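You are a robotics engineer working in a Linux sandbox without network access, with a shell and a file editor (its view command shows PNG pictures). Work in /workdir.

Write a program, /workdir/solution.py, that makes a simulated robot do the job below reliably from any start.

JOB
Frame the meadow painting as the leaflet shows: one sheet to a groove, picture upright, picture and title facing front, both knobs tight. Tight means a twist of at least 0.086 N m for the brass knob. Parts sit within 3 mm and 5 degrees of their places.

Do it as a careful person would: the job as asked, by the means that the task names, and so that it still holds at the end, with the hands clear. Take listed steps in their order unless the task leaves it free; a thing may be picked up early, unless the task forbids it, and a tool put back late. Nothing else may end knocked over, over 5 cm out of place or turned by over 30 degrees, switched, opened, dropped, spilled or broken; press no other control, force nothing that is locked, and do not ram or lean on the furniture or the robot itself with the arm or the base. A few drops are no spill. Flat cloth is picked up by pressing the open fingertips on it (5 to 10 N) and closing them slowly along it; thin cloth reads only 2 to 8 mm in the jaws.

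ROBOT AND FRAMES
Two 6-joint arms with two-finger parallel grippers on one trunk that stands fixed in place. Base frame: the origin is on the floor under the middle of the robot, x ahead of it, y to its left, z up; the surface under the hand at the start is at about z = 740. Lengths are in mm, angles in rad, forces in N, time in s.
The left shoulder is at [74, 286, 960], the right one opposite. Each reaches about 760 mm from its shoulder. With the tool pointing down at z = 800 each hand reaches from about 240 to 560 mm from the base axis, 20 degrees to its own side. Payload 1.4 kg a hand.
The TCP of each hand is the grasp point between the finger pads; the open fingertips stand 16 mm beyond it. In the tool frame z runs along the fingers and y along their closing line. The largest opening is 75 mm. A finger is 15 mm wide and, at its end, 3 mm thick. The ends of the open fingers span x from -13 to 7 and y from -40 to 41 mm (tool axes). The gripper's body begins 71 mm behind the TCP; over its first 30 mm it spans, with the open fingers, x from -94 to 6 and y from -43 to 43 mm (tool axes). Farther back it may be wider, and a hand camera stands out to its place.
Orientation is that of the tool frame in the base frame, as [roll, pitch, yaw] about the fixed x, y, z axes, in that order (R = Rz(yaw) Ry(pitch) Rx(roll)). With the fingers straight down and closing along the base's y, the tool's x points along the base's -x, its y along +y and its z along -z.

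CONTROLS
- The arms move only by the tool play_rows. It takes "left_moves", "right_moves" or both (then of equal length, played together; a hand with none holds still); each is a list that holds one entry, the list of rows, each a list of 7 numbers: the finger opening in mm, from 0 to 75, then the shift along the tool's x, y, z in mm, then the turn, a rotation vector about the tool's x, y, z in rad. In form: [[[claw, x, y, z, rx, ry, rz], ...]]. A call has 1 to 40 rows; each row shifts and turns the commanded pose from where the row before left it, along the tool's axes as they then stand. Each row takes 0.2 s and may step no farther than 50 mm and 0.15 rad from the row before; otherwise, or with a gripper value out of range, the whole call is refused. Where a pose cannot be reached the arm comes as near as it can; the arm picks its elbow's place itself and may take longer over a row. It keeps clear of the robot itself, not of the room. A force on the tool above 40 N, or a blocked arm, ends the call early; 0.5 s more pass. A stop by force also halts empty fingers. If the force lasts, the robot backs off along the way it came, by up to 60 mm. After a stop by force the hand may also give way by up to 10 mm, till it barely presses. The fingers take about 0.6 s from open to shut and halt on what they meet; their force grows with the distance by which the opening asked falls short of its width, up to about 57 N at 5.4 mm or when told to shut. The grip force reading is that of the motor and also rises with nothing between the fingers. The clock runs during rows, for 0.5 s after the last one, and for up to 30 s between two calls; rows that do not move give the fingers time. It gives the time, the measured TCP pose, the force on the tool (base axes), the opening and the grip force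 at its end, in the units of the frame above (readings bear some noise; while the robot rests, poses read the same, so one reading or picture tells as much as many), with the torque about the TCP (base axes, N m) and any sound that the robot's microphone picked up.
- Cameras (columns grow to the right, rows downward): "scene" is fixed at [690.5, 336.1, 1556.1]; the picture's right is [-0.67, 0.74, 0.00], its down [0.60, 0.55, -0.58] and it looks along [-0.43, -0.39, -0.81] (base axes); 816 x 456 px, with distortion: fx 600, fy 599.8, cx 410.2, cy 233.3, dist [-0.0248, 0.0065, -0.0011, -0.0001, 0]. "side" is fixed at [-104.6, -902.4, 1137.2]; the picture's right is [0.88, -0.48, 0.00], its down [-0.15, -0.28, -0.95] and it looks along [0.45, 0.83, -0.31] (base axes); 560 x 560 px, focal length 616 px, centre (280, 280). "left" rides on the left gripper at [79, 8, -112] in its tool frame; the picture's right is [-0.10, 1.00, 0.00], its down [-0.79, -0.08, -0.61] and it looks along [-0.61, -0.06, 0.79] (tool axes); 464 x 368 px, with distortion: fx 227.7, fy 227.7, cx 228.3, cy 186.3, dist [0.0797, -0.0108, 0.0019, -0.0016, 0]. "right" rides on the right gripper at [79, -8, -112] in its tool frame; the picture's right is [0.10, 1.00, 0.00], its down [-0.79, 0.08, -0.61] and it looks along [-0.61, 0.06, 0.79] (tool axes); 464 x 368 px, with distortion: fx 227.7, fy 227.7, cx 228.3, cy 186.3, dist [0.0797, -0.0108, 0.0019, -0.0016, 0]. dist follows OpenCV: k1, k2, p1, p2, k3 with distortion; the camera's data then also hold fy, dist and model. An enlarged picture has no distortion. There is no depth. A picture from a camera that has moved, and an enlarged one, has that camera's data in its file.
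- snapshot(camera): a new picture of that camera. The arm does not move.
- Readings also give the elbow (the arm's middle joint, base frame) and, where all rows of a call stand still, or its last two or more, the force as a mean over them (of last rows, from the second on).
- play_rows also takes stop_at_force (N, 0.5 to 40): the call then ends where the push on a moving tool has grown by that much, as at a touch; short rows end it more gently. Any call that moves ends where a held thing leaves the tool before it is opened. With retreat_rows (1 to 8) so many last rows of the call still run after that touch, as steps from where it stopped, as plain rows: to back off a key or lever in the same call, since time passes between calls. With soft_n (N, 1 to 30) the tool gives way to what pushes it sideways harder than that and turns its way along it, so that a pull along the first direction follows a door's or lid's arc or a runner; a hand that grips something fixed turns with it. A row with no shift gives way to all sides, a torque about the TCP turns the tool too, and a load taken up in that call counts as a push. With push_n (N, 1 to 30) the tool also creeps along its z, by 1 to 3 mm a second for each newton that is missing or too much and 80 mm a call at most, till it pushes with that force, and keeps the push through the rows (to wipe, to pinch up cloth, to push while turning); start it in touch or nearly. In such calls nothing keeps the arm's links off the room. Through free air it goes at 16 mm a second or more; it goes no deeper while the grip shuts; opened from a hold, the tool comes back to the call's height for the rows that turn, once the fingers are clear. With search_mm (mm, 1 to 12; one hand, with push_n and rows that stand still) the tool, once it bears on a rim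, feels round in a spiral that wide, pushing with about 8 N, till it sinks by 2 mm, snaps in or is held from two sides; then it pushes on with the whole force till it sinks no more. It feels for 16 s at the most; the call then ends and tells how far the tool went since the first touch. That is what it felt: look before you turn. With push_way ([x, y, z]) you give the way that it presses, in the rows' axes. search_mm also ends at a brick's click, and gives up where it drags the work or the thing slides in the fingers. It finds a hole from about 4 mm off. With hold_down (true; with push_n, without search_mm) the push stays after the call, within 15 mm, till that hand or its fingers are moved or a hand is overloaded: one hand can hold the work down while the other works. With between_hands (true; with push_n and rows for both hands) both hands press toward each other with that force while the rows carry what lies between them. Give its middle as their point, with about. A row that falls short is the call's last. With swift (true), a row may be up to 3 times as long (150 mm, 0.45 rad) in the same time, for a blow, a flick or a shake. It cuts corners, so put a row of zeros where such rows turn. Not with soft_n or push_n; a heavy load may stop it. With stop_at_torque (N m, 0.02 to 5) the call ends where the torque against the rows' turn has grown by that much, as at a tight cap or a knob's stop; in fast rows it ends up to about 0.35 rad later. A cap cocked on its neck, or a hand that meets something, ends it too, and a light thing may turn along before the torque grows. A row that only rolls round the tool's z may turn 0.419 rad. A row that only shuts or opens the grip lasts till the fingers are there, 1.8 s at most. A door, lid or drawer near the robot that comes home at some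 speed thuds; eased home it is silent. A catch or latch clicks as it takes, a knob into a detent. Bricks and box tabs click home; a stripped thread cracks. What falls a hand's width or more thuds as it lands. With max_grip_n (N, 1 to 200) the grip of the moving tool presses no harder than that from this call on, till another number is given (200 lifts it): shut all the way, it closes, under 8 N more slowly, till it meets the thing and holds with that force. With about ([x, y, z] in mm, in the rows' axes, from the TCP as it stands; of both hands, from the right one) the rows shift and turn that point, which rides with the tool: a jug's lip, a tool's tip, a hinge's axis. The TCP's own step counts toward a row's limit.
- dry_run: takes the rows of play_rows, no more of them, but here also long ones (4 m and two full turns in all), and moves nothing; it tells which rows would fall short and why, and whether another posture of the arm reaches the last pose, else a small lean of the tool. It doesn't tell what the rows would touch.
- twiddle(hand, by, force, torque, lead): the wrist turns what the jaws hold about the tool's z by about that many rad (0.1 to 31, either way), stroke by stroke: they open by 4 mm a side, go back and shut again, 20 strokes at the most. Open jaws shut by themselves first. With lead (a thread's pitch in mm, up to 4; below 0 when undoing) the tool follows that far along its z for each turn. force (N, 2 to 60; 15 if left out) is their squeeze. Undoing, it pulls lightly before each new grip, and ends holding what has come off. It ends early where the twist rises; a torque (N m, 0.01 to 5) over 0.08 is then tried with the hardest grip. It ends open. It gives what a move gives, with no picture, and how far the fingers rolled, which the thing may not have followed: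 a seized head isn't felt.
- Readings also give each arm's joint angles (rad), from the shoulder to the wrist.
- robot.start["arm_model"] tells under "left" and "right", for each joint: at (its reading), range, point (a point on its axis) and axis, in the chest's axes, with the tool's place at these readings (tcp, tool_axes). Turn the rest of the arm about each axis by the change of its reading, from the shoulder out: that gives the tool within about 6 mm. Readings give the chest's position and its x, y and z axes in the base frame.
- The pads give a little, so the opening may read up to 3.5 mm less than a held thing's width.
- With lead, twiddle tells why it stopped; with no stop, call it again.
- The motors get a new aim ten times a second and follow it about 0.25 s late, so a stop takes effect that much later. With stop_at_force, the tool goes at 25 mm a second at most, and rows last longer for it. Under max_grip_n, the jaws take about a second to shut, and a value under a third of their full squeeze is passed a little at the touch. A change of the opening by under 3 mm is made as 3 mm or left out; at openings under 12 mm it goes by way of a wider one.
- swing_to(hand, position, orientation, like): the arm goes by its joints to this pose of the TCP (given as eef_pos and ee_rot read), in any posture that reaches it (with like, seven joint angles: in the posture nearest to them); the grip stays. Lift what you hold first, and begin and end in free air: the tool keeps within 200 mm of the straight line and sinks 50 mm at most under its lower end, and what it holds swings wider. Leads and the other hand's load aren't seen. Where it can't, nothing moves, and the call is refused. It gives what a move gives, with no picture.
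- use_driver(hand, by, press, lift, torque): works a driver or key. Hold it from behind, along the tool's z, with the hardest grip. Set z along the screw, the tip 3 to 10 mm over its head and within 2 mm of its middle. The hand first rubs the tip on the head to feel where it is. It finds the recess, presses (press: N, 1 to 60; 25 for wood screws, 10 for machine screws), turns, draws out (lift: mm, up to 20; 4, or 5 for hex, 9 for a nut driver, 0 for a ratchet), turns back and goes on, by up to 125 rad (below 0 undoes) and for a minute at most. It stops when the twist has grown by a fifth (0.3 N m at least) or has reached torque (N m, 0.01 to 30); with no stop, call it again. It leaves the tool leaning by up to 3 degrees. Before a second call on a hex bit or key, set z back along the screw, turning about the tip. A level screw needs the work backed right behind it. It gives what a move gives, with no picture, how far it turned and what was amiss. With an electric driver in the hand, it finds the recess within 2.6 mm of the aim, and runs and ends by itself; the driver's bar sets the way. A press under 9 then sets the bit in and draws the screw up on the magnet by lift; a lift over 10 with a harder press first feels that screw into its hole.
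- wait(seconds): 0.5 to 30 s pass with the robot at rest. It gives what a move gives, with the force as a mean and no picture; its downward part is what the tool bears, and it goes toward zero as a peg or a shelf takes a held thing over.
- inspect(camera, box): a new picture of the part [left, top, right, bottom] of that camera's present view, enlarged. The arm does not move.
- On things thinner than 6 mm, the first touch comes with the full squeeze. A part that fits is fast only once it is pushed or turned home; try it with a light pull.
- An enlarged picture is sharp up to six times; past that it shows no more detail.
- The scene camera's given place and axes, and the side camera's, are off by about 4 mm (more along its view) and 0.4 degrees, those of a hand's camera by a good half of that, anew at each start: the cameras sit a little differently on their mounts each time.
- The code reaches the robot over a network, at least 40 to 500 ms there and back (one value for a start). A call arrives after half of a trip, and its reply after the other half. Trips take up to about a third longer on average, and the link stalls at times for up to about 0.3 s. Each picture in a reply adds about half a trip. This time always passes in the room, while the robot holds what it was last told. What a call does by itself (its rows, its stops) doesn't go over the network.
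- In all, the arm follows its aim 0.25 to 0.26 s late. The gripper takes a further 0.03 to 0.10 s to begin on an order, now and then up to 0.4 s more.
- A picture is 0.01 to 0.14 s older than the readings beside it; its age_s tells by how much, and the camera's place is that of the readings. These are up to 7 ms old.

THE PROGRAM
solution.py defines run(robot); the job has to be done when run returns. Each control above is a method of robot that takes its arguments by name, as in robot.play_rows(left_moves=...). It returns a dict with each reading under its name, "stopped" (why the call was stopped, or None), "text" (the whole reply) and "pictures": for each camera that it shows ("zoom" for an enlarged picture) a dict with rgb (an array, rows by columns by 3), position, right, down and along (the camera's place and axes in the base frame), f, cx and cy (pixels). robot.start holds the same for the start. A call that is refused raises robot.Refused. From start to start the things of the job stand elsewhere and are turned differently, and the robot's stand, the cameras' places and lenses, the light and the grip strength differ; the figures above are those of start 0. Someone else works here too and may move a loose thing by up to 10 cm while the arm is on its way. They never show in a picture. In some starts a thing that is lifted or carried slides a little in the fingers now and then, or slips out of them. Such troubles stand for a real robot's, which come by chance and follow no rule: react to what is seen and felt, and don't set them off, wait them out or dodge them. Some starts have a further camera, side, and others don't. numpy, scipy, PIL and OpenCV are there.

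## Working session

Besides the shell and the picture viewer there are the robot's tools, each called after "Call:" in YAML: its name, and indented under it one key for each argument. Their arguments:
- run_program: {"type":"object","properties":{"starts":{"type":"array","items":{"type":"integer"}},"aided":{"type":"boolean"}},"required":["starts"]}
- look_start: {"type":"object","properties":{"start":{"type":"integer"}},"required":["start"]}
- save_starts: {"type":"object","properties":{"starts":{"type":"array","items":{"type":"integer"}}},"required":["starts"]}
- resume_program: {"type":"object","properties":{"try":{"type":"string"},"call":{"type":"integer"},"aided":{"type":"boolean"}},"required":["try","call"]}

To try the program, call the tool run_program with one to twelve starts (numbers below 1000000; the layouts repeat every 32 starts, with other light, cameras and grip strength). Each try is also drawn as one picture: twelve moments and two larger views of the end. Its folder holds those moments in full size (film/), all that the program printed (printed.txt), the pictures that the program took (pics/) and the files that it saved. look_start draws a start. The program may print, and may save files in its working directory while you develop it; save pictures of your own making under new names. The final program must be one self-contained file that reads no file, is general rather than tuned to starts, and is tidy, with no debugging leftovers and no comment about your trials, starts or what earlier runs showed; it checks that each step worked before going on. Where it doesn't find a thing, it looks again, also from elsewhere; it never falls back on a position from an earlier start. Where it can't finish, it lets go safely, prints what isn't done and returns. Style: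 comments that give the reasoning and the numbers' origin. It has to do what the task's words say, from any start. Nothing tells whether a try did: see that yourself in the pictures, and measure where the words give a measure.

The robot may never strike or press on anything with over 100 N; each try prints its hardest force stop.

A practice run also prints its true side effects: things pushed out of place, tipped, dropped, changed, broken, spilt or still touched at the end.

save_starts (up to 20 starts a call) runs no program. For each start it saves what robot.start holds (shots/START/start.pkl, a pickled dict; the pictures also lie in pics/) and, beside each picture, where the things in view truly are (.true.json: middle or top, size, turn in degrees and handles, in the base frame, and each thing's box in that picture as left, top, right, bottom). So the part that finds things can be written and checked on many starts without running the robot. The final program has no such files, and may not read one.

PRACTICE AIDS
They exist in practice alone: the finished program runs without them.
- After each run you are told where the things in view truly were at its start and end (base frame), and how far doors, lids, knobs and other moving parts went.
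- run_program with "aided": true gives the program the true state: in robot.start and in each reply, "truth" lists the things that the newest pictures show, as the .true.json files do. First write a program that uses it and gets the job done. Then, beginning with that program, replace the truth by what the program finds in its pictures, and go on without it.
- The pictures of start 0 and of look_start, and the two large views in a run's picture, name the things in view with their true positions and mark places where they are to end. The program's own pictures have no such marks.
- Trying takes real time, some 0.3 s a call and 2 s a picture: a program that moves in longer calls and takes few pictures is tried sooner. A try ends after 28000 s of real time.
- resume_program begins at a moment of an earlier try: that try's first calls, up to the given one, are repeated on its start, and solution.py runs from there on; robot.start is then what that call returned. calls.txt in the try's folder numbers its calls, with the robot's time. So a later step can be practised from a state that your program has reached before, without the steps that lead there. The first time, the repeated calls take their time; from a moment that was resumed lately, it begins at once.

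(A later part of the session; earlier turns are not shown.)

```bash
cd /workdir && sed -n 290,560p dev/src/i_job.py; cat dev/src/z_run.py; cat dev/src/e_grasps.py
```

```text
        """Press a part home with shut fingertips: from 7 mm past its seat, the soft arm does so with about 4 N."""
        way = np.array([shift(z=z) @ SEATS[name] for z in (-7, 0, max(self.above(name), 0) + 10)])
        ease, arm, push = self.choose(PRESSES[name], {arm: self.ease(arm, name, self.pose("foot") @ way[1:], PRESSES[name])
                                                      for arm in self.arms.values()})
        if ease <= 0:
            raise Trouble(f"no hand can press the {name} home")
        end, _, start = self.pose("foot") @ way @ push.tools[0]
        self.make_way(arm, [start @ AWAY, start, end])
        self.set_claw(arm, 0)
        self.travel(arm, arm.solve(start @ AWAY)[0])
        self.look([arm.hand], {"foot": lying(1.2, 0.4)}, beside=POSTS)
        end, _, start = self.pose("foot") @ way @ push.tools[0]
        self.settle(arm, start, 1)
        self.glide(arm, end, stride=3)
        self.retreat(arm)
        self.set_claw(arm, 40)
        self.check(name)

    # The knobs ---------------------------------------------------------------

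    def knob_gap(self, arm, name):
        """Look at a knob on its stud; how far it stands above the top rail."""
        doubts = {name: spread((0.3, 0.3, 1), (0.5, 0.5, 0)), "foot": lying(2, 0.7)}
        self.look([arm.hand], doubts, carry(self.pose(name), 3 * BEADS[name]), ["top rail"])
        return self.poses[name][2, 3] - self.poses["top rail"][2, 3] - TOP_HEIGHT

    def screw(self, name):
        """Run a knob down with a grip so light that it slips at the stop; then tighten it with a firmer one."""
        length, arm, grasp = self.stroke(name)
        if length < 40:
            raise Trouble(f"no hand can turn the {name}")
        wide = open_width(name, grasp.widths[0])

        def tool(degrees):
            # Toward the end the fingertips stay up, clear of the rail.
            spot = shift(*self.poses[name][:2, 3], max(self.poses[name][2, 3] - 0.5, TOP_Z + 2))
            return self.pose("foot") @ spot @ turn(Z, -degrees) @ grasp.tools[0]

        def swing(start, end):
            self.glide(arm, *map(tool, np.linspace(start, end, int(abs(end - start) / 7) + 2)[1:]), rest=0)

        def centre():
            gap = self.knob_gap(arm, name)
            self.settle(arm, tool(0), 1.2)
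            return gap

        def work(grip, ends):
            """Turn on to each of these angles with this grip, or with none; the mean torque read at them."""
            if grip:
                self.set_claw(arm, 0, max_grip_n=grip)
                if not self.grips(arm, grasp):
                    raise Trouble(f"the {arm.hand} hand missed the {name}")
            torques = []
            for start, end in zip((0, *ends), ends):
                swing(start, end)
                torques.append(self.reply[arm.hand + "_ft_torque"][2])
            self.set_claw(arm, wide)
            swing(ends[-1], 0)
            return np.mean(torques)

        self.make_way(arm, [tool(0) @ AWAY, *map(tool, range(0, length + 1, 30))])
        self.set_claw(arm, wide)
        self.travel(arm, arm.solve(tool(0) @ AWAY)[0])
        self.knob_gap(arm, name)
        self.settle(arm, tool(0) @ shift(z=-15), 1.2)
        self.settle(arm, tool(0), 1.2)
        gaps = [np.inf, centre()]
        # The gap is seen to about 0.4 mm, so a small one that no longer shrinks also means that the knob is down.
        while gaps[-1] > 0.35 and not gaps[-2] - 0.25 < gaps[-1] < 1.2:
            if len(gaps) > 12:
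                raise Trouble(f"the {name} does not run down")
            for _ in range(int(min(gaps[-1] + 0.2, 1.2) / PITCH * 360 / length) + 1):
                work(LIGHT_GRIP, [length])
            gaps.append(centre())
        # Short strokes, since this twist is nearly enough to turn the frame. The joints' friction is taken off it.
        ends, twists = range(7, 43, 7), [0.0]
        friction = work(0, ends)
        for grip in FIRM_GRIPS:
            twists.append(work(grip, ends) - friction)
            if min(twists[-2:]) > TIGHT + 0.03:
                self.tight.add(name)
                return self.back_off(arm)
            centre()
        raise Trouble(f"the {name} does not get tight")

    # Making ready ------------------------------------------------------------

    def foot_goal(self):
        """The place nearest to the handiest one that the foot can slide to, clear of all things."""
        foot, others = self.pose("foot"), [name for name in self.known() if self.holder[name] is None and name != "foot"]

        def room(poses):
            beads = carry(poses, BEADS["foot"])
            return np.array([SHAPES[name].gap(carry(inv(self.pose(name)), beads)).min(axis=-1) for name in others])

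        goals = [level(x, foot[1, 3] + y, FOOT_Z, angle)
                 for x in range(380, 560, 10) for y in range(-40, 41, 10) for angle in range(-12, 13, 4)]
        need = np.minimum(room(foot[None]) - 1, 14)  # it ends up to 6 mm from where it is sent
        for goal in sorted(goals, key=lambda goal: unhandy(goal) + apart(goal, foot)[0] / 200):
            if (room(np.array([blend(foot, goal, part) for part in (1, 0.8, 0.6, 0.4, 0.2)])) > need).all():
                return goal
        return foot

    def draw_foot(self):
        """Slide the foot to a handier place, lifted just enough to take most of its weight."""
        goal = self.foot_goal()
        if unhandy(self.pose("foot")) < max(unhandy(goal) + 0.5, 1):
            return
        way = [shift(z=2) @ blend(self.pose("foot"), goal, part) for part in (0, 0.25, 0.5, 0.75, 1)]
        eases = {arm: np.minimum(self.taking(arm, "foot"), self.ease(arm, "foot", way, GRASPS["foot"])) for arm in self.arms.values()}
        ease, arm, grasp = self.choose(GRASPS["foot"], eases)
        if ease <= 0:
            return
        self.take(arm, "foot", grasp)
        hold = inv(self.poses["foot"])
        # Under the foot's weight the hand sags by about 6 mm, and friction holds it back by about as much.
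        beyond = shift(*5 * unit(goal[:3, 3] - self.pose("foot")[:3, 3])) @ goal @ hold
        self.glide(arm, shift(z=10) @ arm.pose(arm.goal), shift(z=10) @ beyond, beyond, stride=4)
        self.leave_foot(arm)
        self.look([arm.hand], {"foot": lying(3, 2)})

    def leave_foot(self, arm):
        self.relax(arm)
        self.let_go(arm, "foot", None)
        self.put("foot", level(*self.pose("foot")[:2, 3], FOOT_Z, heading(self.pose("foot"))))

    def fetch_early(self, name):
        """Stand a part at a handier place if it could not be taken well once the frame is up."""
        if self.holder[name] not in HANDS:
            later = self.finished(name).first_hold(name)[0]
            if later > GOOD - 0.15:
                return
            plans = [(*self.stopover(name, arm, GRASPS[name], self.taking(arm, name)), arm) for arm in self.arms.values()]
            ease, hold, _, arm = max(plans, key=lambda plan: plan[0])
            if ease <= max(later, 0):
                return
            self.take(arm, name, hold)
        arm = self.arms[self.holder[name]]
        ease, _, pose = self.stopover(name, arm, self.hold(name), np.ones(1))
        if ease <= 0:
            raise Trouble(f"there is no place for the {name}")
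        self.set_down(arm, name, pose)

    def set_down(self, arm, name, pose):
        tool = pose @ inv(self.poses[name])
        self.make_way(arm, [shift(z=LIFT) @ tool, tool, tool @ AWAY])
        self.travel(arm, arm.solve(shift(z=LIFT) @ tool)[0])
        self.look([arm.hand], {name: self.slide(name)})
        tool = pose @ inv(self.poses[name])
        self.settle(arm, shift(z=5) @ tool, 1)
        self.glide(arm, shift(z=-1.5) @ tool, stride=2)
        self.let_go(arm, name, None)
        self.put(name, pose)
        self.locate(name)  # it may have toppled

    # The whole job -----------------------------------------------------------

    def seated(self, name):
        """Whether a part was last seen in its place; a knob may still be at the top of its thread."""
        if self.holder.get(name) != "foot" or name in self.lost:
            return False
        if name in KNOBS:
            return np.linalg.norm(self.poses[name][:3, 3] - SEATS[name][:3, 3]) < THREAD + 2
        far, angle = np.min([apart(self.poses[name], way) for way in (SEATS[name], SEATS[name] @ FLIP)[:1 + name.endswith("rail")]], axis=0)
        # The top rail goes along with the uprights' tilt.
        return far < (5 if name == "top rail" else 2.2) and angle < 3.5

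    def bring(self, name):
        """Get a part into its place, changing the grip on the way as often as it takes."""
        for _ in range(8):
            if self.seated(name):
                return self.screw(name) if name in KNOBS else None
            if self.holder[name] == "foot" and name in PRESSES:
                self.press(name)
            elif self.holder[name] not in HANDS:
                ease, arm, grasp = self.first_hold(name)
                if ease <= 0:
                    raise Trouble(f"there is no way to take the {name}")
                self.take(arm, name, grasp)
            else:
                self.pass_on(self.arms[self.holder[name]], name)
        raise Trouble(f"the {name} does not stay in its place")

    def pass_on(self, arm, name):
        """Fit a held part if that is easy from this hold, else hand it over or set it down."""
        hold = self.hold(name)
        direct = self.fitting(arm, name, hold).max()
        plans = [(direct + 0.15, functools.partial(self.fit_part, arm, name))]
        for change, enough in self.changes(name, bool(hold.fits[0]) or name in SMALL):
            # Anything but a plain hand-over takes two more grips, so it has to be clearly needed.
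            if max(ease for ease, _ in plans) < min(enough, GOOD - 0.15 * (change != self.meeting)):
                ease, _, *plan = change(name, arm, hold, np.ones(1))
                step = self.set_down if change == self.stopover else self.hand_over
                plans.append((ease, functools.partial(step, arm, name, *plan)))
        ease, step = max(plans, key=lambda plan: plan[0])
        if ease <= 0:
            raise Trouble(f"there is no way to fit the {name}")
        step()

    def withdraw(self, arm):
        """Back a hand out of whatever it was doing."""
        if "foot" in self.things(arm.hand):
            self.leave_foot(arm)
        for held in self.things(arm.hand):
            if arm.claw > 0:
                self.let_go(arm, held, None)
        self.retreat(arm)

    def persist(self, step, *arguments, tries=10):
        """Do a step, once all things are found. After a mishap, get the hands clear and begin it anew."""
        for self.failures in range(tries):
            try:
                for arm in self.arms.values() if self.failures else ():
                    self.withdraw(arm)
                for name in SHAPES:  # the large things come first
                    if name in self.lost:
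                        self.locate(name)
                return step(*arguments)
            except (Trouble, self.robot.Refused) as trouble:
                print(f"Trouble: {trouble}.")
        raise Trouble(f"{tries} tries at one step have failed")

    def work(self):
        self.explore()
        self.persist(self.draw_foot)
        self.persist(self.fetch_early, "title block")
        for name in SEATS:
            self.persist(self.bring, name)

    def undone(self):
        return [name for name in SEATS if not self.seated(name) or name in KNOBS and name not in self.tight]

    def put_away(self, arm, name):
        """Stand a held part back where it is kept, or else on any free spot."""
        hold = self.hold(name)
        free = [self.pose(holder) @ pose for holder, pose in self.berths(name) if holder != "foot"]
        pose = next((pose for pose in free if self.taking(arm, name, pose, hold)[0] > 0 and self.room_for(name, pose)), None)
        pose = self.stopover(name, arm, hold, np.ones(1))[2] if pose is None else pose
        if pose is None:
            raise Trouble(f"there is no place for the {name}")
        self.set_down(arm, name, pose)

    def finish(self, arm):
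        """Leave a hand empty and clear of everything."""
        self.withdraw(arm)
        for name in self.things(arm.hand):
            self.put_away(arm, name)
        self.park(arm)


def unhandy(foot):
    """How far a pose of the foot is from where both hands reach all of the frame; up to 1 is good enough."""
    x, y = foot[:2, 3]
    return max((432 - x) / 14, (x - 432) / 30) + max(abs(y) - 60, 0) / 150 + abs(heading(foot)) / 14


def run(robot):
    fitter = Fitter(robot)
    for stage in (fitter.work, *(functools.partial(fitter.finish, arm) for arm in fitter.arms.values())):
        try:
            stage()
        except (Trouble, robot.Refused) as trouble:
            print(f"Giving up: {trouble}.")
    print(f"Not done: {', '.join(fitter.undone())}." if fitter.undone() else "The painting is framed.")


# ---------------------------------------------------------------------------
# How each part may be held, and where it belongs
# ---------------------------------------------------------------------------

class Grasps:
    """Poses of the tool in a part's frame, with the width between the pads and a cost for being awkward."""

    def __init__(self, tools=(), widths=(), costs=(), fits=()):
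        self.tools, self.widths = np.reshape(tools, (-1, 4, 4)), np.reshape(widths, -1)
        self.costs, self.fits = np.reshape(costs, -1), np.reshape(fits, -1).astype(bool)

    def __getitem__(self, pick):
        return Grasps(self.tools[pick], self.widths[pick], self.costs[pick], self.fits[pick])

    def add(self, spots, closing, width, tilts, toward=-Z, cost=0.0, fits=True):
        """The fingertips reach as far as the spots. Flat pads let the tool tilt only about their closing line.

        `fits` tells whether the part can be put in its place from such a hold, or only be carried.
        """
        for spot, sign, tilt in itertools.product(np.array(spots, float), (1, -1), tilts):
            along = rot(closing * tilt * DEG) @ toward
            axes = np.c_[np.cross(sign * closing, along), sign * closing, along]
            pad, tips = axes @ (-2, 0, 9), np.array([(-6, 0, 16), (6, 0, 16)]) @ axes.T
            tool = frame(axes, spot - pad + toward * (pad @ toward - (tips @ toward).max()))
            self.tools, self.widths = np.r_[self.tools, [tool]], np.r_[self.widths, width]
            self.costs = np.r_[self.costs, cost + abs(tilt) / 60 + np.linalg.norm(spot[:2]) / 100]
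            self.fits = np.r_[self.fits, fits]
        return self


TILTS = range(-60, 61, 10)
SHEET_HOLD = 14.0  # so deep the fingers reach over a sheet's upper edge


def post_grasps():
    grasps = Grasps()
    for closing, width, across in ((X, 32, Y), (Y, 20, X)):
        grasps.add([(0, 3, POST_HEIGHT - 26)], closing, width, TILTS, cost=0.3 * closing[1])
        for side, z in itertools.product((-1, 1), (50, 70, 90, 110, 130)):
            grasps.add([(0, 3, z) + 9 * side * across], closing, width, range(-45, 46, 15), side * across, cost=1.0)
    return grasps


def rail_grasps():
    grasps = Grasps().add([(0, y, 7) for y in (-25, 0, 25)], X, 32, range(-40, 41, 10))
    for side in (-1, 1):
        # For a rail on its side: from that side, at an end, where the tenon is not in the way.
        grasps.add([(3 * side, y, 10) for y in (-43, 43)], Z, 20, range(-45, 46, 15), -side * X, fits=False)
        # Askew, by two edges, for a rail that lies out of an upright hand's reach.
        askew = rot(side * 15 * DEG * Y)
        grasps.add([(0, y, 6) for y in (-25, 25)], askew @ X, 34.5, range(-40, 41, 20), askew @ -Z, cost=2, fits=False)
    return grasps.add([(0, y, 16) for y in (-43, 43)], X, 32, range(-45, 46, 15), Z, fits=False)


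def top_grasps():
    grasps = Grasps().add([(0, y, 4) for y in (-45, -22, 0, 22, 45)], X, 32, TILTS)
    for toward, closing, width, depth in ((X, Z, 20, 6), (-X, Z, 20, 6), (Z, X, 32, 6)):
        grasps.add([(0, y, 10) + depth * toward for y in (-45, 45)], closing, width, range(-45, 46, 15), toward, fits=False)
    return grasps


def title_grasps():
    # By its ends; tilted away from the plate's side, the hand would stand in the frame.
    grasps = Grasps().add([(0, 0, 2.5)], Y, 68, range(-70, -34, 5))
    grasps.add([(1, 0, 1)], Y, 68, range(-30, 61, 15), fits=False)
    # Lying on its back, or on its plate.
    grasps.add([(-3, 0, 2.5)], Y, 68, range(-70, -44, 5), cost=0.5).add([(5, 0, 6.5)], Y, 68, range(-60, 61, 15), X, fits=False)
    grasps.add([(-2, 0, 6.5)], Y, 68, range(-60, 61, 15), rot(120 * DEG * Y) @ -Z, fits=False)
    # Across, where there is no room at its ends. Only the strip below the plate is parallel to the back.
    grasps.add([(0, y, -3) for y in (-22, 0, 22)], X, 16, range(-60, 61, 15), cost=2, fits=False)
    return grasps.add([(5.5, y, 4) for y in (-12, 12)], Z, 24, range(-60, 61, 15), X, cost=2, fits=False)


def knob_grasps():
    grasps = Grasps()
    for angle in range(0, 180, 20):
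        grasps.add([(0, 0, 2)], rot(Z * angle * DEG) @ X, 18, [-90, -70, *range(-40, 41, 10), 70, 90])
    return grasps


GRASPS = {
    # One finger goes into a mortise, the other round the foot's end.
    "foot": Grasps().add([(FRAME_X, side * 82.7, -6) for side in (-1, 1)], Y, 24.6, range(-40, 41, 10)),
    "bottom rail": rail_grasps(), "top rail": top_grasps(), "title block": title_grasps(),
    **dict.fromkeys(POSTS, post_grasps()), **dict.fromkeys(KNOBS, knob_grasps()),
    **dict.fromkeys(SHEETS, Grasps().add([(0, y, SHEET_HEIGHT - SHEET_HOLD) for y in (-42, -22, 0, 22, 42)], X, 2,
                                         range(-80, 81, 10)))}

# Holds for the other hand to keep a part by: the lower end of a tall one, and the middle of the title block.
RELAYS = {**dict.fromkeys(POSTS, Grasps().add([(0, 3, 12)], X, 32, range(-60, 61, 30), Z, fits=False)),
          **dict.fromkeys(SHEETS, Grasps().add([(0, 0, SHEET_HOLD + 6)], X, 2, range(-60, 61, 30), Z, fits=False)),
          "title block": Grasps().add([(0, 0, -3)], X, 16, range(-30, 31, 15), fits=False)}
STROKE_HOLDS = [Grasps().add([(0, 0, 2)], X, 18, [tilt])[0] for tilt in sorted(range(-40, 41, 10), key=abs)]
SMALL = KNOBS + ["title block"]  # too small to be handed over to a grasp that fits them
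TALL = POSTS + SHEETS  # they do not stand by themselves
BOARD_SPOTS = [(-62, 80, 0), (-50, 20, 0), (0, 30, 0), (-20, -40, 0)]  # on the board, clear of its slots

FLIP = turn(Z, 180)
TOP_Z = POST_HEIGHT + TOP_HEIGHT
# Each part's place in the foot's frame. The first upright and the first knob go to the right.
SEATS = {POSTS[0]: shift(FRAME_X, -POST_Y), POSTS[1]: shift(FRAME_X, POST_Y) @ FLIP, "bottom rail": shift(FRAME_X),
         **{name: shift(FRAME_X + (1.5 - k) * GROOVE_PITCH, 0, RAIL_FLOOR) for k, name in enumerate(SHEETS)},
         "top rail": shift(FRAME_X, 0, POST_HEIGHT),
         KNOBS[0]: shift(FRAME_X, -POST_Y, TOP_Z), KNOBS[1]: shift(FRAME_X, POST_Y, TOP_Z), "title block": shift(-29.7)}
# How far a part slides into its seat: the length of the tenon, the groove or the stud.
DEPTHS = {**dict.fromkeys(POSTS, POST_TENON), **dict.fromkeys(SHEETS, POST_HEIGHT - RAIL_FLOOR), "bottom rail": RAIL_TENON,
          "top rail": STUD_HEIGHT, **dict.fromkeys(KNOBS, STUD_HEIGHT - TOP_HEIGHT), "title block": TITLE_TENON}

# The hand does not fit between the uprights, so it leans to the front with the bottom rail, which rolls over
# its front edge into the slot when it is let go.
RAIL_ROLL = 38.0

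# The points that have to meet an opening, in the part's frame.
SPOTS = {**dict.fromkeys(POSTS, [(0, 0, -POST_TENON)]), **dict.fromkeys(KNOBS, [(0, 0, 0)]),
         **dict.fromkeys(SHEETS, [(0, y, 0) for y in span(0, SHEET_WIDTH)]), "title block": [(0, 0, -TITLE_TENON)],
         "top rail": [(0, -POST_Y, 0), (0, POST_Y, 0)], "bottom rail": [(0, y, 0) for y in span(0, RAIL_LENGTH)]}
# Where shut fingertips press home the parts that are let go early. Behind its middle, the press also rights the rail.
PRESSES = {"bottom rail": Grasps().add([(5, y, RAIL_FLOOR) for y in (-5, 5)], Y, 0, range(-60, -29, 5)),
           **dict.fromkeys(SHEETS, Grasps().add([(0, y, SHEET_HEIGHT) for y in (-20, 0, 20)], X, 0, TILTS)
                           .add([(0, 0, SHEET_HEIGHT)], Y, 0, range(-30, 31, 10)))}


def ways(name):
    """Each way into a part's seat, as poses in the foot's frame: from where it waits to where the hand lets go."""
    seat = SEATS[name]
    # An upright can slide a long way in the fingers without falling out, so it waits higher up.
    above = shift(z=DEPTHS[name] + (32 if name in POSTS else 12)) @ seat
    if name in SHEETS:
        # The studs leave a sheet only 5 mm a side, so it waits in front of them. The fingers are thicker than the
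        # gap to the next sheet, so they let go early, and the groove guides the sheet the rest of the way.
        return [np.array([shift(-30) @ above, above, shift(z=80) @ seat, shift(z=SHEET_HOLD + 2.5) @ seat])]
    if name in KNOBS:
        return [np.array([above, shift(z=THREAD) @ seat]) @ turn(Z, angle) for angle in range(0, 360, 40)]
    found = np.array([above, blend(above, seat, 0.5), seat])
    if name == "bottom rail":
        rolled = seat @ shift(-18.6, 0, 0.5) @ turn(Y, -RAIL_ROLL) @ shift(16)
        found = np.array([shift(-42, 0, 45) @ rolled, shift(z=45) @ rolled, rolled])
    return [found, found @ FLIP] if name.endswith("rail") else [found]


def stands(name):
    """The poses in which a part may be set down at the origin: upright, unless it is tall, or on its back."""
    poses = [turn(X, 90) if name in POSTS else np.eye(4)] + [turn(Y, 90)] * (name in POSTS or name in SLOTS)
    return [shift(z=max(-carry(pose, SHAPES[name].corners)[:, 2].min(), 0)) @ pose for pose in poses]


def open_width(name, width):
    """The opening on the way to and from a part: 3 mm a side in the foot's mortise, else up to 7.

    A sheet may lean either way in the rack, by 5 mm at its top.
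    """
    return np.minimum(width + (7 if name == "foot" else 30 if name in SHEETS else 14), 75)
```

```bash
cd /workdir && cat dev/src/f_bench.py; cat dev/hooks.py; cat dev/off.py
```

```text
# ---------------------------------------------------------------------------
# What is known of the bench, and planning on it
# ---------------------------------------------------------------------------

BACK_OFF = 32.0  # the hand comes to a part, and leaves it, by this far along its fingers
LIFT = 32.0  # enough to draw any part out of its slot
GOOD = 0.45  # an ease from which on a move has all the room that it needs
BEADS = {name: shape.beads() for name, shape in SHAPES.items()}


class Trouble(Exception):
    """A step did not go as planned."""


class Bench:
    """Each thing's pose is kept in the frame of its holder: the table (None), another thing or a hand."""

    def __init__(self, start):
        self.arms = {hand: Arm(start, hand) for hand in HANDS}
        self.poses, self.holder = {"slab": np.eye(4)}, {"slab": None}
        self.lost = set(SHAPES) - {"slab", *STORED}  # the things that are not yet, or no longer, known to be at their poses
        self.random = np.random.default_rng(0)

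    @property
    def margin(self):
        """The distance to keep from everything on the way: enough to pass over a part that lies somewhere unknown."""
        return 35.0 if self.lost else 12.0

    def known(self):
        """The things that have a pose and are not in a hand."""
        return [name for name in self.holder if self.chain(name)[0] in self.holder]

    def unexplored(self):
        return [name for name in LARGE if name not in self.holder]

    def chain(self, name):
        return [] if name is None else self.chain(self.holder.get(name)) + [name]

    def pose(self, name):
        first, *rest = self.chain(name)
        return (self.arms[first].pose() if first in HANDS else self.poses[first]) @ place(self.poses, rest)

    def put(self, name, pose, holder=None):
        self.poses[name], self.holder[name] = rigid(pose), holder

    def things(self, holder):
        return [name for name in self.holder if self.holder[name] == holder]

    def other(self, arm):
        return self.arms[HANDS[arm.hand == HANDS[0]]]

    # Keeping clear -----------------------------------------------------------

    def tool_balls(self, arm):
        """The balls of the hand and of what it holds."""
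        balls = [hand_balls(arm.opening)]
        for name in self.things(arm.hand):
            balls.append(np.c_[carry(self.poses[name], BEADS[name]), np.zeros(len(BEADS[name]))])
        return np.concatenate(balls)

    def company(self, arm, postures=None):
        """The balls of an arm as it stands and will soon stand, or at these postures, for the other arm to keep off."""
        middles, radii = arm.balls(np.array([arm.joints, *arm.ahead]) if postures is None else postures, self.tool_balls(arm))
        return middles.reshape(-1, 3), np.tile(radii, len(middles))

    def clearance(self, arm, joints, tool_balls, ignore=(), company=None):
        """For each posture, the least distance from the things, from the arm's own links and from the company."""
        if len(joints) > 150:  # in portions, to spare memory
            return np.concatenate([self.clearance(arm, part, tool_balls, ignore, company)
                                   for part in np.array_split(joints, len(joints) // 100 + 1)])
        middles, radii = arm.balls(joints, tool_balls)
        outer, tool = slice(6, None), slice(len(arm.limbs), None)  # the first six balls stay high above the bench
        gaps = [(UNEXPLORED if self.unexplored() else SURROUNDINGS).gap(middles[:, outer]) - radii[outer]]
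        for name in self.known():
            if name not in ignore:
                gaps.append(SHAPES[name].gap(carry(inv(self.pose(name)), middles[:, outer])) - radii[outer])
        gaps += [np.linalg.norm(middles[:, tool] - middles[:, k, None], axis=2) - radii[tool] - radii[k] for k in range(6)]
        if company is not None:
            gaps.append(between(middles, *company) - radii)
        return np.min([gap.min(axis=1) for gap in gaps], axis=0)

    def path(self, arm, goal):
        """Postures from the present one to the goal, with free straight ways between them: a lazy road map."""
        balls, company = self.tool_balls(arm), self.company(self.other(arm))
        ends = np.array([arm.joints, goal])
        tight = self.clearance(arm, ends, balls, company=company)
        if not tight[1] > -1:
            return None

        def free(a, b):
            way = np.linspace(a, b, int(np.linalg.norm((a - b) * LEVERS) / 10) + 3)
            # At its ends the way is closer to things than the margin, and has to draw away from them.
            need = np.minimum((tight - 1.5 + 0.12 * cdist(way * LEVERS, ends * LEVERS)).min(axis=1), margin)
            return all((self.clearance(arm, way[k::3], balls, company=company) > need[k::3]).all() for k in (1, 0, 2))

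        # A held part may have slid in the fingers, so a way with room for that is sought first.
        for count, margin in [(200, 30)] * bool(self.things(arm.hand)) + [(count, self.margin) for count in (150, 400, 1000)]:
            if free(*ends):
                return ends
            nodes = np.r_[ends, self.stops(arm, ends, count)]
            nodes = nodes[np.r_[True, True, self.clearance(arm, nodes[2:], balls, company=company) > margin]]
            # The power makes short, likely free edges cheaper than long ones.
            lengths, known = cdist(nodes * LEVERS, nodes * LEVERS) ** 1.4, set()
            for _ in range(count):
                before = dijkstra(lengths, indices=0, return_predecessors=True)[1]
                if before[1] < 0:
                    break
                route = [1]
                while route[0] != 0:
                    route.insert(0, before[route[0]])
                for a, b in zip(route, route[1:]):
                    if (a, b) not in known and not free(nodes[a], nodes[b]):
                        lengths[a, b] = lengths[b, a] = 0
                        break
                    known.add((a, b))
                else:
                    for k in range(len(route) - 2, 0, -1):
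                        if free(nodes[route[k - 1]], nodes[route[k + 1]]):
                            del route[k]
                    return nodes[route]
        return None

    def stops(self, arm, ends, count):
        """Postures to pass through: some above and beside the ends, some scattered about the line between them."""
        near = frame(np.tile(np.eye(3), (count, 1, 1)), self.random.normal((0, 0, 50), 40, (count, 3)))
        near = arm.solve(near @ arm.pose(ends)[self.random.integers(2, size=count)])
        wide = ends[0] + self.random.random((2 * count, 1)) * (ends[1] - ends[0])
        wide += self.random.normal(0, 0.45, wide.shape) * self.random.random((2 * count, 1))
        stops = np.r_[near[:count // 3], wide]
        return stops[arm.room(stops) > 0.05][:count]

    # Choosing holds ----------------------------------------------------------

    def ease(self, arm, name, way, grasps):
        """How well each grasp does for a part that goes this way: 1 with room to spare, below 0 not at all.

        At the way's last pose the hand also has to come or leave along its fingers.
        """
        steps = [pose @ grasps.tools for pose in way]
        steps += [steps[-1] @ shift(z=-BACK_OFF * part) for part in (0.5, 1)]
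        joints = arm.solve(np.concatenate(steps)).reshape(len(steps), -1, 6)
        ease = np.minimum(arm.room(joints).min(axis=0) / 0.2 - 0.15, 1)
        for width in np.unique(grasps.widths[ease > 0]):
            pick = (ease > 0) & (grasps.widths == width)
            gap = self.clearance(arm, joints[:, pick].reshape(-1, 6), hand_balls(open_width(name, width)), [name])
            # Fingertips come within two or three millimetres of a top or a neighbour in most holds.
            ease[pick] = np.minimum(ease[pick], 0.5 + gap.reshape(len(steps), -1).min(axis=0) / 2)
        return ease

    def taking(self, arm, name, pose=None, grasps=None):
        pose = self.pose(name) if pose is None else pose
        return self.ease(arm, name, [shift(z=LIFT) @ pose, pose], grasps or GRASPS[name])

    def fitting(self, arm, name, grasps=None):
        """Ease of each grasp (columns) for putting the part in its place by each of its ways (rows)."""
        grasps = grasps or GRASPS[name]
        return np.array([np.where(grasps.fits, self.ease(arm, name, self.pose("foot") @ way, grasps), -1) for way in ways(name)])

    def stroke(self, name):
        """The longest clockwise turn of a knob on its stud: its length in degrees, the arm, the grasp at its start."""
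        best, seat = (0, None, None), self.pose("foot") @ SEATS[name]
        for arm, hold in itertools.product(self.arms.values(), STROKE_HOLDS):
            turned = Grasps(frame(rot(np.arange(0, -360, -10)[:, None] * DEG * Z)) @ hold.tools, *np.tile([hold.widths, [0], [1]], 36))
            free = self.ease(arm, name, [shift(z=THREAD) @ seat, shift(z=1.5) @ seat], turned) > 0.3
            joints = arm.solve(seat @ turned.tools)
            linked = free & np.roll(free, -1) & (np.abs(joints - np.roll(joints, -1, axis=0)).max(axis=1) < 0.5)
            runs = [np.argmin(np.r_[np.roll(linked, -k), False]) for k in range(36)]
            # The holds come with the most upright first; past half a turn, a longer stroke is no reason to lean more.
            best = max(best, (min(10 * max(runs), 180), arm, turned[np.argmax(runs)]), key=lambda plan: plan[0])
        return best

    def best_hold(self, name, pose=None):
        """Ease, arm and grasp with which one hand takes the part and puts it in its place."""
        return self.choose(GRASPS[name], {arm: np.minimum(self.taking(arm, name, pose), self.fitting(arm, name).max(axis=0))
                                          for arm in self.arms.values()})

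    def choose(self, grasps, eases):
        arm = max(eases, key=lambda arm: merit(eases[arm], grasps).max())
        best = merit(eases[arm], grasps).argmax()
        return eases[arm][best], arm, grasps[best]

    def meeting(self, name, giver, holds, eases, relay=False):
        """Plan a hand-over from one of these holds: its ease, the hold, the other hand's grasp, the part's pose.

        In a relay the other hand only keeps the part till the first one takes it back with a better grasp.
        """
        taker, grasps, best = self.other(giver), (RELAYS if relay else GRASPS)[name], (-1, None, None, None)
        fitting = np.full(len(grasps.tools), self.fitting(giver, name).max()) if relay else self.fitting(taker, name).max(axis=0)
        # The best pairs are much alike; some chance in the order brings different ones to the fore.
        pairs = np.add.outer(merit(eases, holds), merit(fitting, grasps))
        pairs += self.random.normal(0, 0.04, pairs.shape)
        order = zip(*np.unravel_index(np.argsort(-pairs, axis=None), pairs.shape))
        gap = 4 if self.holder[name] in HANDS else 8  # till the part is in the hand, its hold may still come out otherwise
        apart_enough = ((a, b) for a, b in order if min(eases[a], fitting[b]) > 0 and hands_gap(name, holds[a], grasps[b]) > gap)
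        for a, b in itertools.islice(apart_enough, 30):
            if min(eases[a], fitting[b]) > best[0]:
                ease, pose = self.mid_air(name, giver, holds[a], grasps[b])
                best = max(best, (min(ease, eases[a], fitting[b]), holds[a], grasps[b], pose), key=lambda plan: plan[0])
            if best[0] > GOOD:
                break
        return best

    def mid_air(self, name, giver, hold, grasp, count=2000):
        """Ease and pose of a place for the part, between the arms and above the things, where both holds are in reach."""
        taker, middle = self.other(giver), (hold.tools[0, :3, 3] + grasp.tools[0, :3, 3]) / 2
        low, high = (270, -130, 960), (450, 130, 1130)
        turns, spots = Rotation.random(count, random_state=self.random).as_matrix(), self.random.uniform(low, high, (count, 3))
        for scatter in (0.25, 0.12, None):
            poses = frame(turns, spots - turns @ middle)
            joints = [np.array([arm.solve(poses @ held.tools[0] @ shift(z=-back)) for back in (0, BACK_OFF)])
                      for arm, held in ((giver, hold), (taker, grasp))]
            room = np.minimum(giver.room(joints[0]), taker.room(joints[1])).min(axis=0)
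            if scatter is None or np.sort(room)[-15] > 0.2:
                break
            best = np.repeat(np.argsort(-room)[:40], count // 40)
            turns = rot(self.random.normal(0, scatter, (count, 3))) @ turns[best]
            spots = np.clip(spots[best] + self.random.normal(0, 150 * scatter, (count, 3)), low, high)
        beads = np.c_[carry(inv(hold.tools[0]), BEADS[name]), np.zeros(len(BEADS[name]))]
        wide = [hand_balls(open_width(name, held.widths[0])) for held in (hold, grasp)]
        for k in np.argsort(-room)[np.arange(25) ** 2 // 3 + np.arange(25)]:
            if room[k] < 0.05:
                break
            limbs, radii = giver.balls(joints[0][:1, k], wide[0][:0])
            theirs, sizes = taker.balls(joints[1][:1, k], wide[1][:0])
            gaps = [self.clearance(giver, joints[0][:, k], np.r_[wide[0], beads], [name], (theirs[0], sizes)),
                    self.clearance(taker, joints[1][:, k], wide[1], [name], (limbs[0], radii))]
            if np.min(gaps) > 20:
                return room[k] / 0.2 - 0.15, poses[k]
        return -1, None

    def stopover(self, name, arm, holds, eases):
        """Plan to stand the part somewhere so that it can be taken anew: ease, the hold, the part's pose."""
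        known = [carry(self.pose(base), SHAPES[base].corners)[:, :2] for base in ("foot", "board", "rack")]
        # Only the table round these three is known to be there.
        rim, best, later = ConvexHull(np.concatenate(known)).equations, (-1, None, None), self.finished(name)
        spots = self.random.uniform(self.pose("foot")[:2, 3] - 400, self.pose("foot")[:2, 3] + 400, (1200, 2))
        spots = [(x, y, TABLE_Z) for x, y in spots[(spots @ rim[:, :2].T + rim[:, 2]).max(axis=1) < 35]]
        spots += [tuple(spot) for spot in carry(self.pose("board"), BOARD_SPOTS)] * 10
        for spot, stand in zip(self.random.permutation(spots), itertools.cycle(stands(name))):
            pose = level(*spot, self.random.uniform(-180, 180)) @ stand
            beads = carry(shift(z=12) @ pose, BEADS[name])
            if min(SHAPES[thing].gap(carry(inv(self.pose(thing)), beads)).min() for thing in self.known() if thing != name) < 10:
                continue
            setting = np.minimum(eases, self.taking(arm, name, pose, holds))
            pick = merit(setting, holds).argmax()
            if setting[pick] > max(best[0], 0):
                best = max(best, (min(setting[pick], later.best_hold(name, pose)[0]), holds[pick], pose), key=lambda plan: plan[0])
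                if best[0] > GOOD:
                    break
        return best

    def finished(self, name):
        """The bench as it will be when it is this part's turn."""
        later = copy.copy(self)
        later.poses, later.holder = dict(self.poses), dict(self.holder)
        for part in itertools.takewhile(name.__ne__, SEATS):
            later.put(part, SEATS[part], "foot")
        return later

    def changes(self, name, relay=True):
        """The planners for a change of grip, plainest first, each with the ease from which on it is not needed."""
        found = [(self.meeting, GOOD)] * (name not in SMALL) + [(self.stopover, GOOD)] * (name not in TALL)
        return found + [(functools.partial(self.meeting, relay=True), GOOD * (name in TALL))] * (relay and name in RELAYS)

    def first_hold(self, name):
        """Ease, arm and grasp to take a part with: straight to its place if that is easy, else by way of a change of grip."""
        plans = [self.best_hold(name)]
        taking = {arm: self.taking(arm, name) for arm in self.arms.values()}
        for change, enough in self.changes(name):
            for arm in sorted(taking, key=lambda arm: -taking[arm].max()):
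                if max(plan[0] for plan in plans) < enough and taking[arm].max() > 0:
                    ease, hold = change(name, arm, GRASPS[name], taking[arm])[:2]
                    # A change of grip is a risk of its own.
                    plans.append((ease - 0.15 * (ease < GOOD), arm, hold))
        return max(plans, key=lambda plan: plan[0])

    # Choosing where to look from ---------------------------------------------

    def lookouts(self, arm, target, distances, count=5000):
        """Free postures, with the camera's pose, at which the target shows above the fingers in the picture."""
        draw = self.random.uniform
        up, around = np.arcsin(draw(0.3, 1, count)), draw(0, 2 * np.pi, count)
        sight = -np.c_[np.cos(up) * np.cos(around), np.cos(up) * np.sin(around), np.sin(up)]
        ray = unit(np.c_[draw(-0.3, 0.3, count), draw(-0.45, -0.25, count), np.ones(count)])
        onto = unit(np.cross(ray, sight)) * np.arccos((ray * sight).sum(axis=1))[:, None]
        eyes = target - sight * draw(*distances, (count, 1))
        cameras = frame(rot(sight * draw(-np.pi, np.pi, (count, 1))) @ rot(onto), eyes)
        joints = arm.solve(cameras @ inv(arm.camera()))
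        keep = arm.room(joints) > 0.08
        gaps = self.clearance(arm, joints[keep], self.tool_balls(arm), company=self.company(self.other(arm)))
        keep[keep] = gaps > self.margin + 8
        return joints[keep], cameras[keep]


def between(points, middles, radii):
    """Distance of each point from the nearest of these balls."""
    gaps = np.full(points.shape[:-1], np.inf)
    for size in np.unique(np.ceil(radii / 3)):
        pick = np.ceil(radii / 3) == size
        gaps = np.minimum(gaps, cKDTree(middles[pick]).query(points, distance_upper_bound=200)[0] - radii[pick].max())
    return gaps


def merit(eases, grasps):
    return np.minimum(eases, 0.7) - 0.12 * grasps.costs - 10 * (eases <= 0)


def hands_gap(name, hold, grasp):
    """Distance between two hands on one part, also while one of them comes or leaves with its fingers open."""
    balls = [hand_balls(open_width(name, held.widths[0])) for held in (hold, grasp)]
    gaps = []
    for backs in ((0, 0), (0, BACK_OFF), (BACK_OFF, 0)):
        a, b = (carry(held.tools[0] @ shift(z=-back), its[:, :3]) for held, back, its in zip((hold, grasp), backs, balls))
        gaps.append((cdist(a, b) - balls[0][:, 3:] - balls[1][:, 3]).min())
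        if gaps[-1] < 0:
            break
    return min(gaps)
# dev logging by wrapping methods
import builtins
_LOG=[None,0,0]
def log(*a):
    if _LOG[0] is None: _LOG[0]=open('trace.txt','w')
    builtins.print(*[f'{x:.2f}' if isinstance(x,float) else vec(x) if isinstance(x,np.ndarray) else x for x in a],file=_LOG[0],flush=True)
def save_fit(fit,tag):
    _LOG[1]+=1;cv2.imwrite(f'L{_LOG[1]:03d}.jpg',fit_image(fit,tag)[...,::-1],[1,85])
    log(f'  L{_LOG[1]:03d}',tag,show(fit))
def hook(cls,name,before=None,after=None):
    if not hasattr(cls,name): return
    old=getattr(cls,name)
    def new(self,*a,**k):
        if before: before(self,*a,**k)
        r=old(self,*a,**k)
        if after: after(self,r,*a,**k)
        return r
    setattr(cls,name,new)
def brief(x): return x.hand if isinstance(x,Arm) else x if isinstance(x,(str,int,float)) else ('tool'+vec(six(x.tools[0]).round().astype(int)) if isinstance(x,Grasps) and len(x.tools)==1 else '')
_TR={};_NOW={}
TNAME={'foot':'frame foot','board':'frame parts board','rack':'sheet rack','leaflet':'frame leaflet',**dict.fromkeys(POSTS,'frame upright'),**dict.fromkeys(KNOBS,'brass knob')}
TMID={'foot':(0,0,-11),'bottom rail':(0,0,5),'top rail':(0,0,10),'title block':(0,0,4),**dict.fromkeys(POSTS,(0,3,84.5)),**dict.fromkeys(KNOBS,(0,0,10.8)),**dict.fromkeys(SHEETS,(0,0,74))}
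def _truth(ts):
    for t in ts:
        old=_TR.setdefault(t['name'],[]);c=np.array(t['centre'])
        if old and min(np.linalg.norm(c-o) for o in old)>3 and t['name'] in('frame foot','sheet rack','frame parts board','frame leaflet'): log('  MOVED',t['name'],c,t['yaw'],t['tilt'],f'c{_LOG[2]}')
        if not old or min(np.linalg.norm(c-o) for o in old)>3: old.append(c)
    for n in {t['name'] for t in ts}:
        new=[t for t in ts if t['name']==n]
        _NOW[n]=new+[t for t in _NOW.get(n,[]) if n in('frame upright','brass knob') and len(new)<2 and np.linalg.norm(np.subtract(t['centre'],new[0]['centre']))>30][:1]
def truth_of(W,name):
    c=carry(W.pose(name),TMID.get(name,(SHAPES[name].corners.min(0)+SHAPES[name].corners.max(0))/2));ts=_NOW.get(TNAME.get(name,name))
    return c,ts and min(ts,key=lambda t:np.linalg.norm(c-t['centre']))
def truth_err(W,name,base='foot'):
    (c,t),(c0,t0)=truth_of(W,name),truth_of(W,base)
    if not(t and t0): return ''
    return f"err{vec(((c-t['centre'])-(c0-t0['centre']))@W.pose('foot')[:3,:3])} tilt{lean(W.pose(name)):.0f}/{t['tilt']}"
class Counter:
    def __init__(s,r): s._r=r;s.start=r.start;s.Refused=r.Refused
    def __getattr__(s,n):
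        f=getattr(s._r,n)
        def g(*a,**k):
            _LOG[2]+=1;r=f(*a,**k)
            if r.get('stopped'): log('  STOP',r['stopped'])
            for key in r:
                if 'sound' in key or 'hear' in key: log('  SOUND',r[key])
            if any(w in r.get('text','') for w in('thud','click','crack')): log('  SOUND',r['text'][-120:].replace('\n',' '))
            _truth(r.get('truth') or [])
            return r
        return g
_view=Worker.view
def _view2(s,camera,lens,names,eye=None):
    v=_view(s,camera,lens,names,eye);v.how=(camera,list(names),eye,{h:(a.joints,a.slack) for h,a in s.arms.items()});return v
Worker.view=_view2
def _match(s,fit,views,doubts):
    save_fit(fit,'+'.join(v.how[0][:2] for v in views))
    pics=[dict(how=v.how,png=cv2.imencode('.png',v.picture.rgb)[1],f=v.picture.f,middle=v.picture.middle,pose=v.picture.pose) for v in views]
    pickle.dump((get_state(s),doubts,pics,_NOW),open(f'L{_LOG[1]:03d}.pkl','wb'))
hook(Worker,'match',after=_match)
hook(Worker,'settle',after=lambda s,r,arm,pose,tol,point=(0,0,0),run_up=(),rounds=0:log('  settle',tol,carry(pose,point)-carry(arm.pose(),point),'trim',arm.trim,f'c{_LOG[2]}'))
hook(Worker,'sight',after=lambda s,r,arm,*a:log('  sight',arm.hand,*[f"{x[2]}{vec(six(inv(arm.pose()@arm.camera())@s.pose(x[2])@x[3]))}" for x in r]))
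def _flaws(s,r,*a):
    for a in s.arms.values(): log('flaws',a.hand,a.flaws[0]/DEG,a.flaws[3,:3],a.flaws[3,3:]/DEG,a.flaws[4,:3])
    log('bases',*[six(s.pose(n))[[0,1,5]] for n in('foot','board','rack')])
hook(Worker,'survey',after=_flaws)
for _n in ('take','hand_over','set_down','fit_part','insert','thread','let_go','park','screw','draw_foot','locate','withdraw','retreat','fetch_early','press','wiggle','finish'):
    hook(Fitter,_n,before=(lambda n:lambda s,*a,**k:log(n,*[brief(x) for x in (*a,*k.values())],f'c{_LOG[2]}'))(_n))
hook(Bench,'path',after=lambda s,r,arm,goal:r is None and log('  nopath',arm.hand,s.clearance(arm,np.array([arm.joints,goal]),s.tool_balls(arm),company=s.company(s.other(arm)))))
def _at(s,name):
    T=inv(s.site(name)@SEATS[name])@s.pose(name)
    return six(T@(FLIP if name.endswith('rail') and abs(heading(T))>90 else np.eye(4)))
hook(Fitter,'measure',after=lambda s,r,arm,name:log('    at',sh(name),_at(s,name),truth_err(s,name),f'c{_LOG[2]}'))
hook(Fitter,'check',after=lambda s,r,name:log('    sits',sh(name),_at(s,name),truth_err(s,name),f'c{_LOG[2]}'))
hook(Fitter,'lag',after=lambda s,r,arm,*a:log('  lag',float(r),arm.pose()[:3,3]-arm.pose(arm.goal)[:3,3],s.reply[arm.hand+'_contact_force']))
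hook(Fitter,'close_on',after=lambda s,r,arm,name,g:log('  width',s.reply[arm.hand+'_gripper_width'],'of',g.widths[0],s.reply[arm.hand+'_grip_force'],six(s.poses[name]@g.tools[0])))
def load_state(robot,blob):
    import base64,zlib
    ds=[pickle.loads(zlib.decompress(base64.b64decode(b))) for b in blob]
    d,n=min(ds,key=lambda e:sum(np.abs(np.array(robot.start[h+'_joint angles'])[JOINTS]-e[0]['arms'][h]['joints']).sum() for h in HANDS));_LOG[2]=n
    W=set_state(d,robot)
    if 'lenses' not in d:
        W.lenses={}
        for c in('scene','side','left','right'):
            try: W.lenses[c]=Lens(robot.snapshot(camera=c)['pictures'][c])
            except robot.Refused: pass
        W.fixed=[c for c in W.lenses if c not in HANDS];W.overview()
    return W
def save_state(W,tag):
    pickle.dump((get_state(W),_LOG[2]),open(f'state_{_LOG[2]}.pkl','wb'));log('STATE',tag,'call',_LOG[2],f'cpu{time.process_time():.0f}')
hook(Fitter,'knob_gap',after=lambda s,r,arm,name:log('    gap',float(r),truth_err(s,name,'top rail')))
hook(Fitter,'above',after=lambda s,r,*a:log('  above',float(r)))
def _tq(s,r,arm,*a,**k):
    if arm.claw==0 and not s.things(arm.hand) and abs(arm.opening-17)<4: log('    tq',s.reply[arm.hand+'_grip_force'],s.reply[arm.hand+'_ft_torque'][2])
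hook(Worker,'glide',after=_tq)
hook(Fitter,'bring',before=lambda s,name:save_state(s,name))
def _err(s,name):
    c,t=truth_of(s,name);P=s.pose(name)
    return f"{c.round()} h{heading(P):.0f} lean{lean(P):.0f} truth {t and (t['centre'],t['yaw']+90,t['tilt'])}"
hook(Seeker,'confirm',after=lambda s,r,name,pose:log('  confirm',name,r,six(pose.astype(float)).round(),'->',_err(s,name),s.holder[name],f'c{_LOG[2]}'))
hook(Seeker,'suspects',after=lambda s,r,name,middle,ov:r and log('  suspects',middle[:2].round(),*[f"{l:.2f}@{p[0,3]:.0f},{p[1,3]:.0f}" for l,p in r[:3]]))
hook(Worker,'survey',before=lambda s:[log('scan',n,_err(s,n)) for n in LARGE])
hook(Seeker,'overview',after=lambda s,r:log('  slab',six(s.poses['slab']),'foot-truth',truth_of(s,'foot')[1] and truth_of(s,'foot')[0]-truth_of(s,'foot')[1]['centre']))
_solve=Fit.solve
def _solve2(self,*a):
    f=_solve(self,*a)
    if sys._getframe(1).f_code.co_name=='confirm':
        n=f.bodies[0];_CF.append(f);log('    rival',f"{f.count[n]}/{f.support(n):.2f} s{f.score():.1f}",six(f[n]).round())
    return f
Fit.solve=_solve2;_CF=[]
def _cf(s,r,name,pose):
    if _CF: f=max(_CF,key=Fit.score);_match(s,f,f.views,{name:spread(3,5)});_CF.clear()
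hook(Seeker,'confirm',after=_cf)
def print(*a): log('TROUBLE' if str(a[0]).startswith('Trouble') else 'PRINT',*a,f'c{_LOG[2]}')
Fitter.persist.__kwdefaults__['tries']=5
_run=run
def run(robot):
    import traceback,builtins
    R=Counter(robot);_truth(robot.start.get('truth') or [])
    try:
        if 'STATE' in globals() and robot.start['time_s']>1: dev_resume(load_state(R,STATE))
        else: dev_main(R)
    except Exception as e: log('FAILED',*traceback.format_exc().split('\n')[-9:]);builtins.print('crash',repr(e)[:150])
    log('END',f'c{_LOG[2]}',f'cpu{time.process_time():.0f}')
def dev_main(R): _run(R)
def dev_resume(W):
    for name in SEATS:
        if W.holder[name]!='foot' or name in KNOBS and W.poses[name][2,3]>TOP_Z+1: W.persist(W.bring,name)
    for a in W.arms.values(): W.finish(a)
    print(W.undone())
hook(Seeker,'locate_held',after=lambda s,r,name:log('  REFOUND',name,carry(inv(s.poses[name]),(-2,0,9)),_err(s,name)))
# offline harness: exec(open('dev/off.py').read())
import glob,os
os.environ['OPENBLAS_NUM_THREADS']=os.environ['OMP_NUM_THREADS']='1'
for _f in sorted(glob.glob('/workdir/dev/src/[a-z]_*.py'))+['/workdir/dev/dv.py']: exec(compile(open(_f).read(),_f,'exec'))
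class Fake:
    class Refused(Exception): pass
    def __init__(s,n):
        s.start=pickle.load(open(f'/workdir/shots/{n}/start.pkl','rb'));s.W=None;s.calls=0;s.rows=0
    def play_rows(s,left_moves=None,right_moves=None,**k):
        r={'stopped':None};s.calls+=1
        for h,m in(('left',left_moves),('right',right_moves)):
            a=s.W.arms[h];T=a.aim;w=a.claw
            for row in (m[0] if m else []):
                assert np.linalg.norm(row[1:4])<=50 and np.linalg.norm(row[4:])<=0.15,row
                s.rows+=1;T=T@twist(np.array(row[1:]))
            r.update({h+'_eef_pos':T[:3,3],h+'_ee_rot':Rotation.from_matrix(T[:3,:3]).as_euler('xyz'),h+'_gripper_width':w,h+'_contact_force':[0,0,0],h+'_ft_torque':[0,0,0],h+'_grip_force':0})
        return r
def rundir(r,s): return sorted(glob.glob(f'/workdir/runs/*{r}_start{s}'))[-1]
def load_look(r,s,k):
    """-> W, views, doubts, truth"""
    d,doubts,pics,now=pickle.load(open(f'{rundir(r,s)}/L{k:03d}.pkl','rb'));W=set_state(d,None);views=[]
    keep={h:(a.joints,a.slack) for h,a in W.arms.items()}
    for p in pics:
        T=p['pose'];P=Picture(dict(rgb=cv2.imdecode(p['png'],1),f=p['f'],cx=p['middle'][0]+.5,cy=p['middle'][1]+.5,position=T[:3,3],right=T[:3,0],down=T[:3,1],along=T[:3,2]))
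        cam,names,eye,arms=p['how']
        for h,(j,sl) in arms.items(): W.arms[h].joints,W.arms[h].slack=j,sl
        views.append(W.view(cam,P,names,eye));views[-1].how=p["how"]
    for h,(j,sl) in keep.items(): W.arms[h].joints,W.arms[h].slack=j,sl
    return W,views,doubts,now
LEAF={2:(153,10,-12),3:(115,-27,-19),5:(140,52,3),9:(151,4,10),16:(147,14,3)}
def planned(n):
    R=Fake(n);T=all_truth(n);W=truth_bench(Fitter(R),T);R.W=W;W.lost.clear()
    if n in LEAF: x,y,a=LEAF[n];W.put('leaflet',W.pose('foot')@level(x,y,TABLE_Z-FOOT_Z,a))
    for a in W.arms.values(): a.joints=a.goal=a.inverse(PARKED[a.hand])[0];a.aim=PARKED[a.hand]
    g=W.foot_goal()
    if not unhandy(W.pose('foot'))<max(unhandy(g)+.5,1): W.put('foot',g)
    return W
def st(r,s,c): return set_state(pickle.load(open(f'{rundir(r,s)}/state_{c}.pkl','rb'))[0],None)
def load_pic(W,r,s,c,hand):
    f=glob.glob(f'{rundir(r,s)}/pics/{c:03d}_*.json');f=[x for x in f if 'true' not in x][0];d=json.load(open(f));d['rgb']=cv2.imread(f[:-4]+'png')[...,::-1]
    P=Picture(d);a=W.arms[hand];a.slack=np.eye(4);a.joints=a.inverse(P.pose@inv(a.eye))[0];P.pose=W.lens(hand).pose;return P
```

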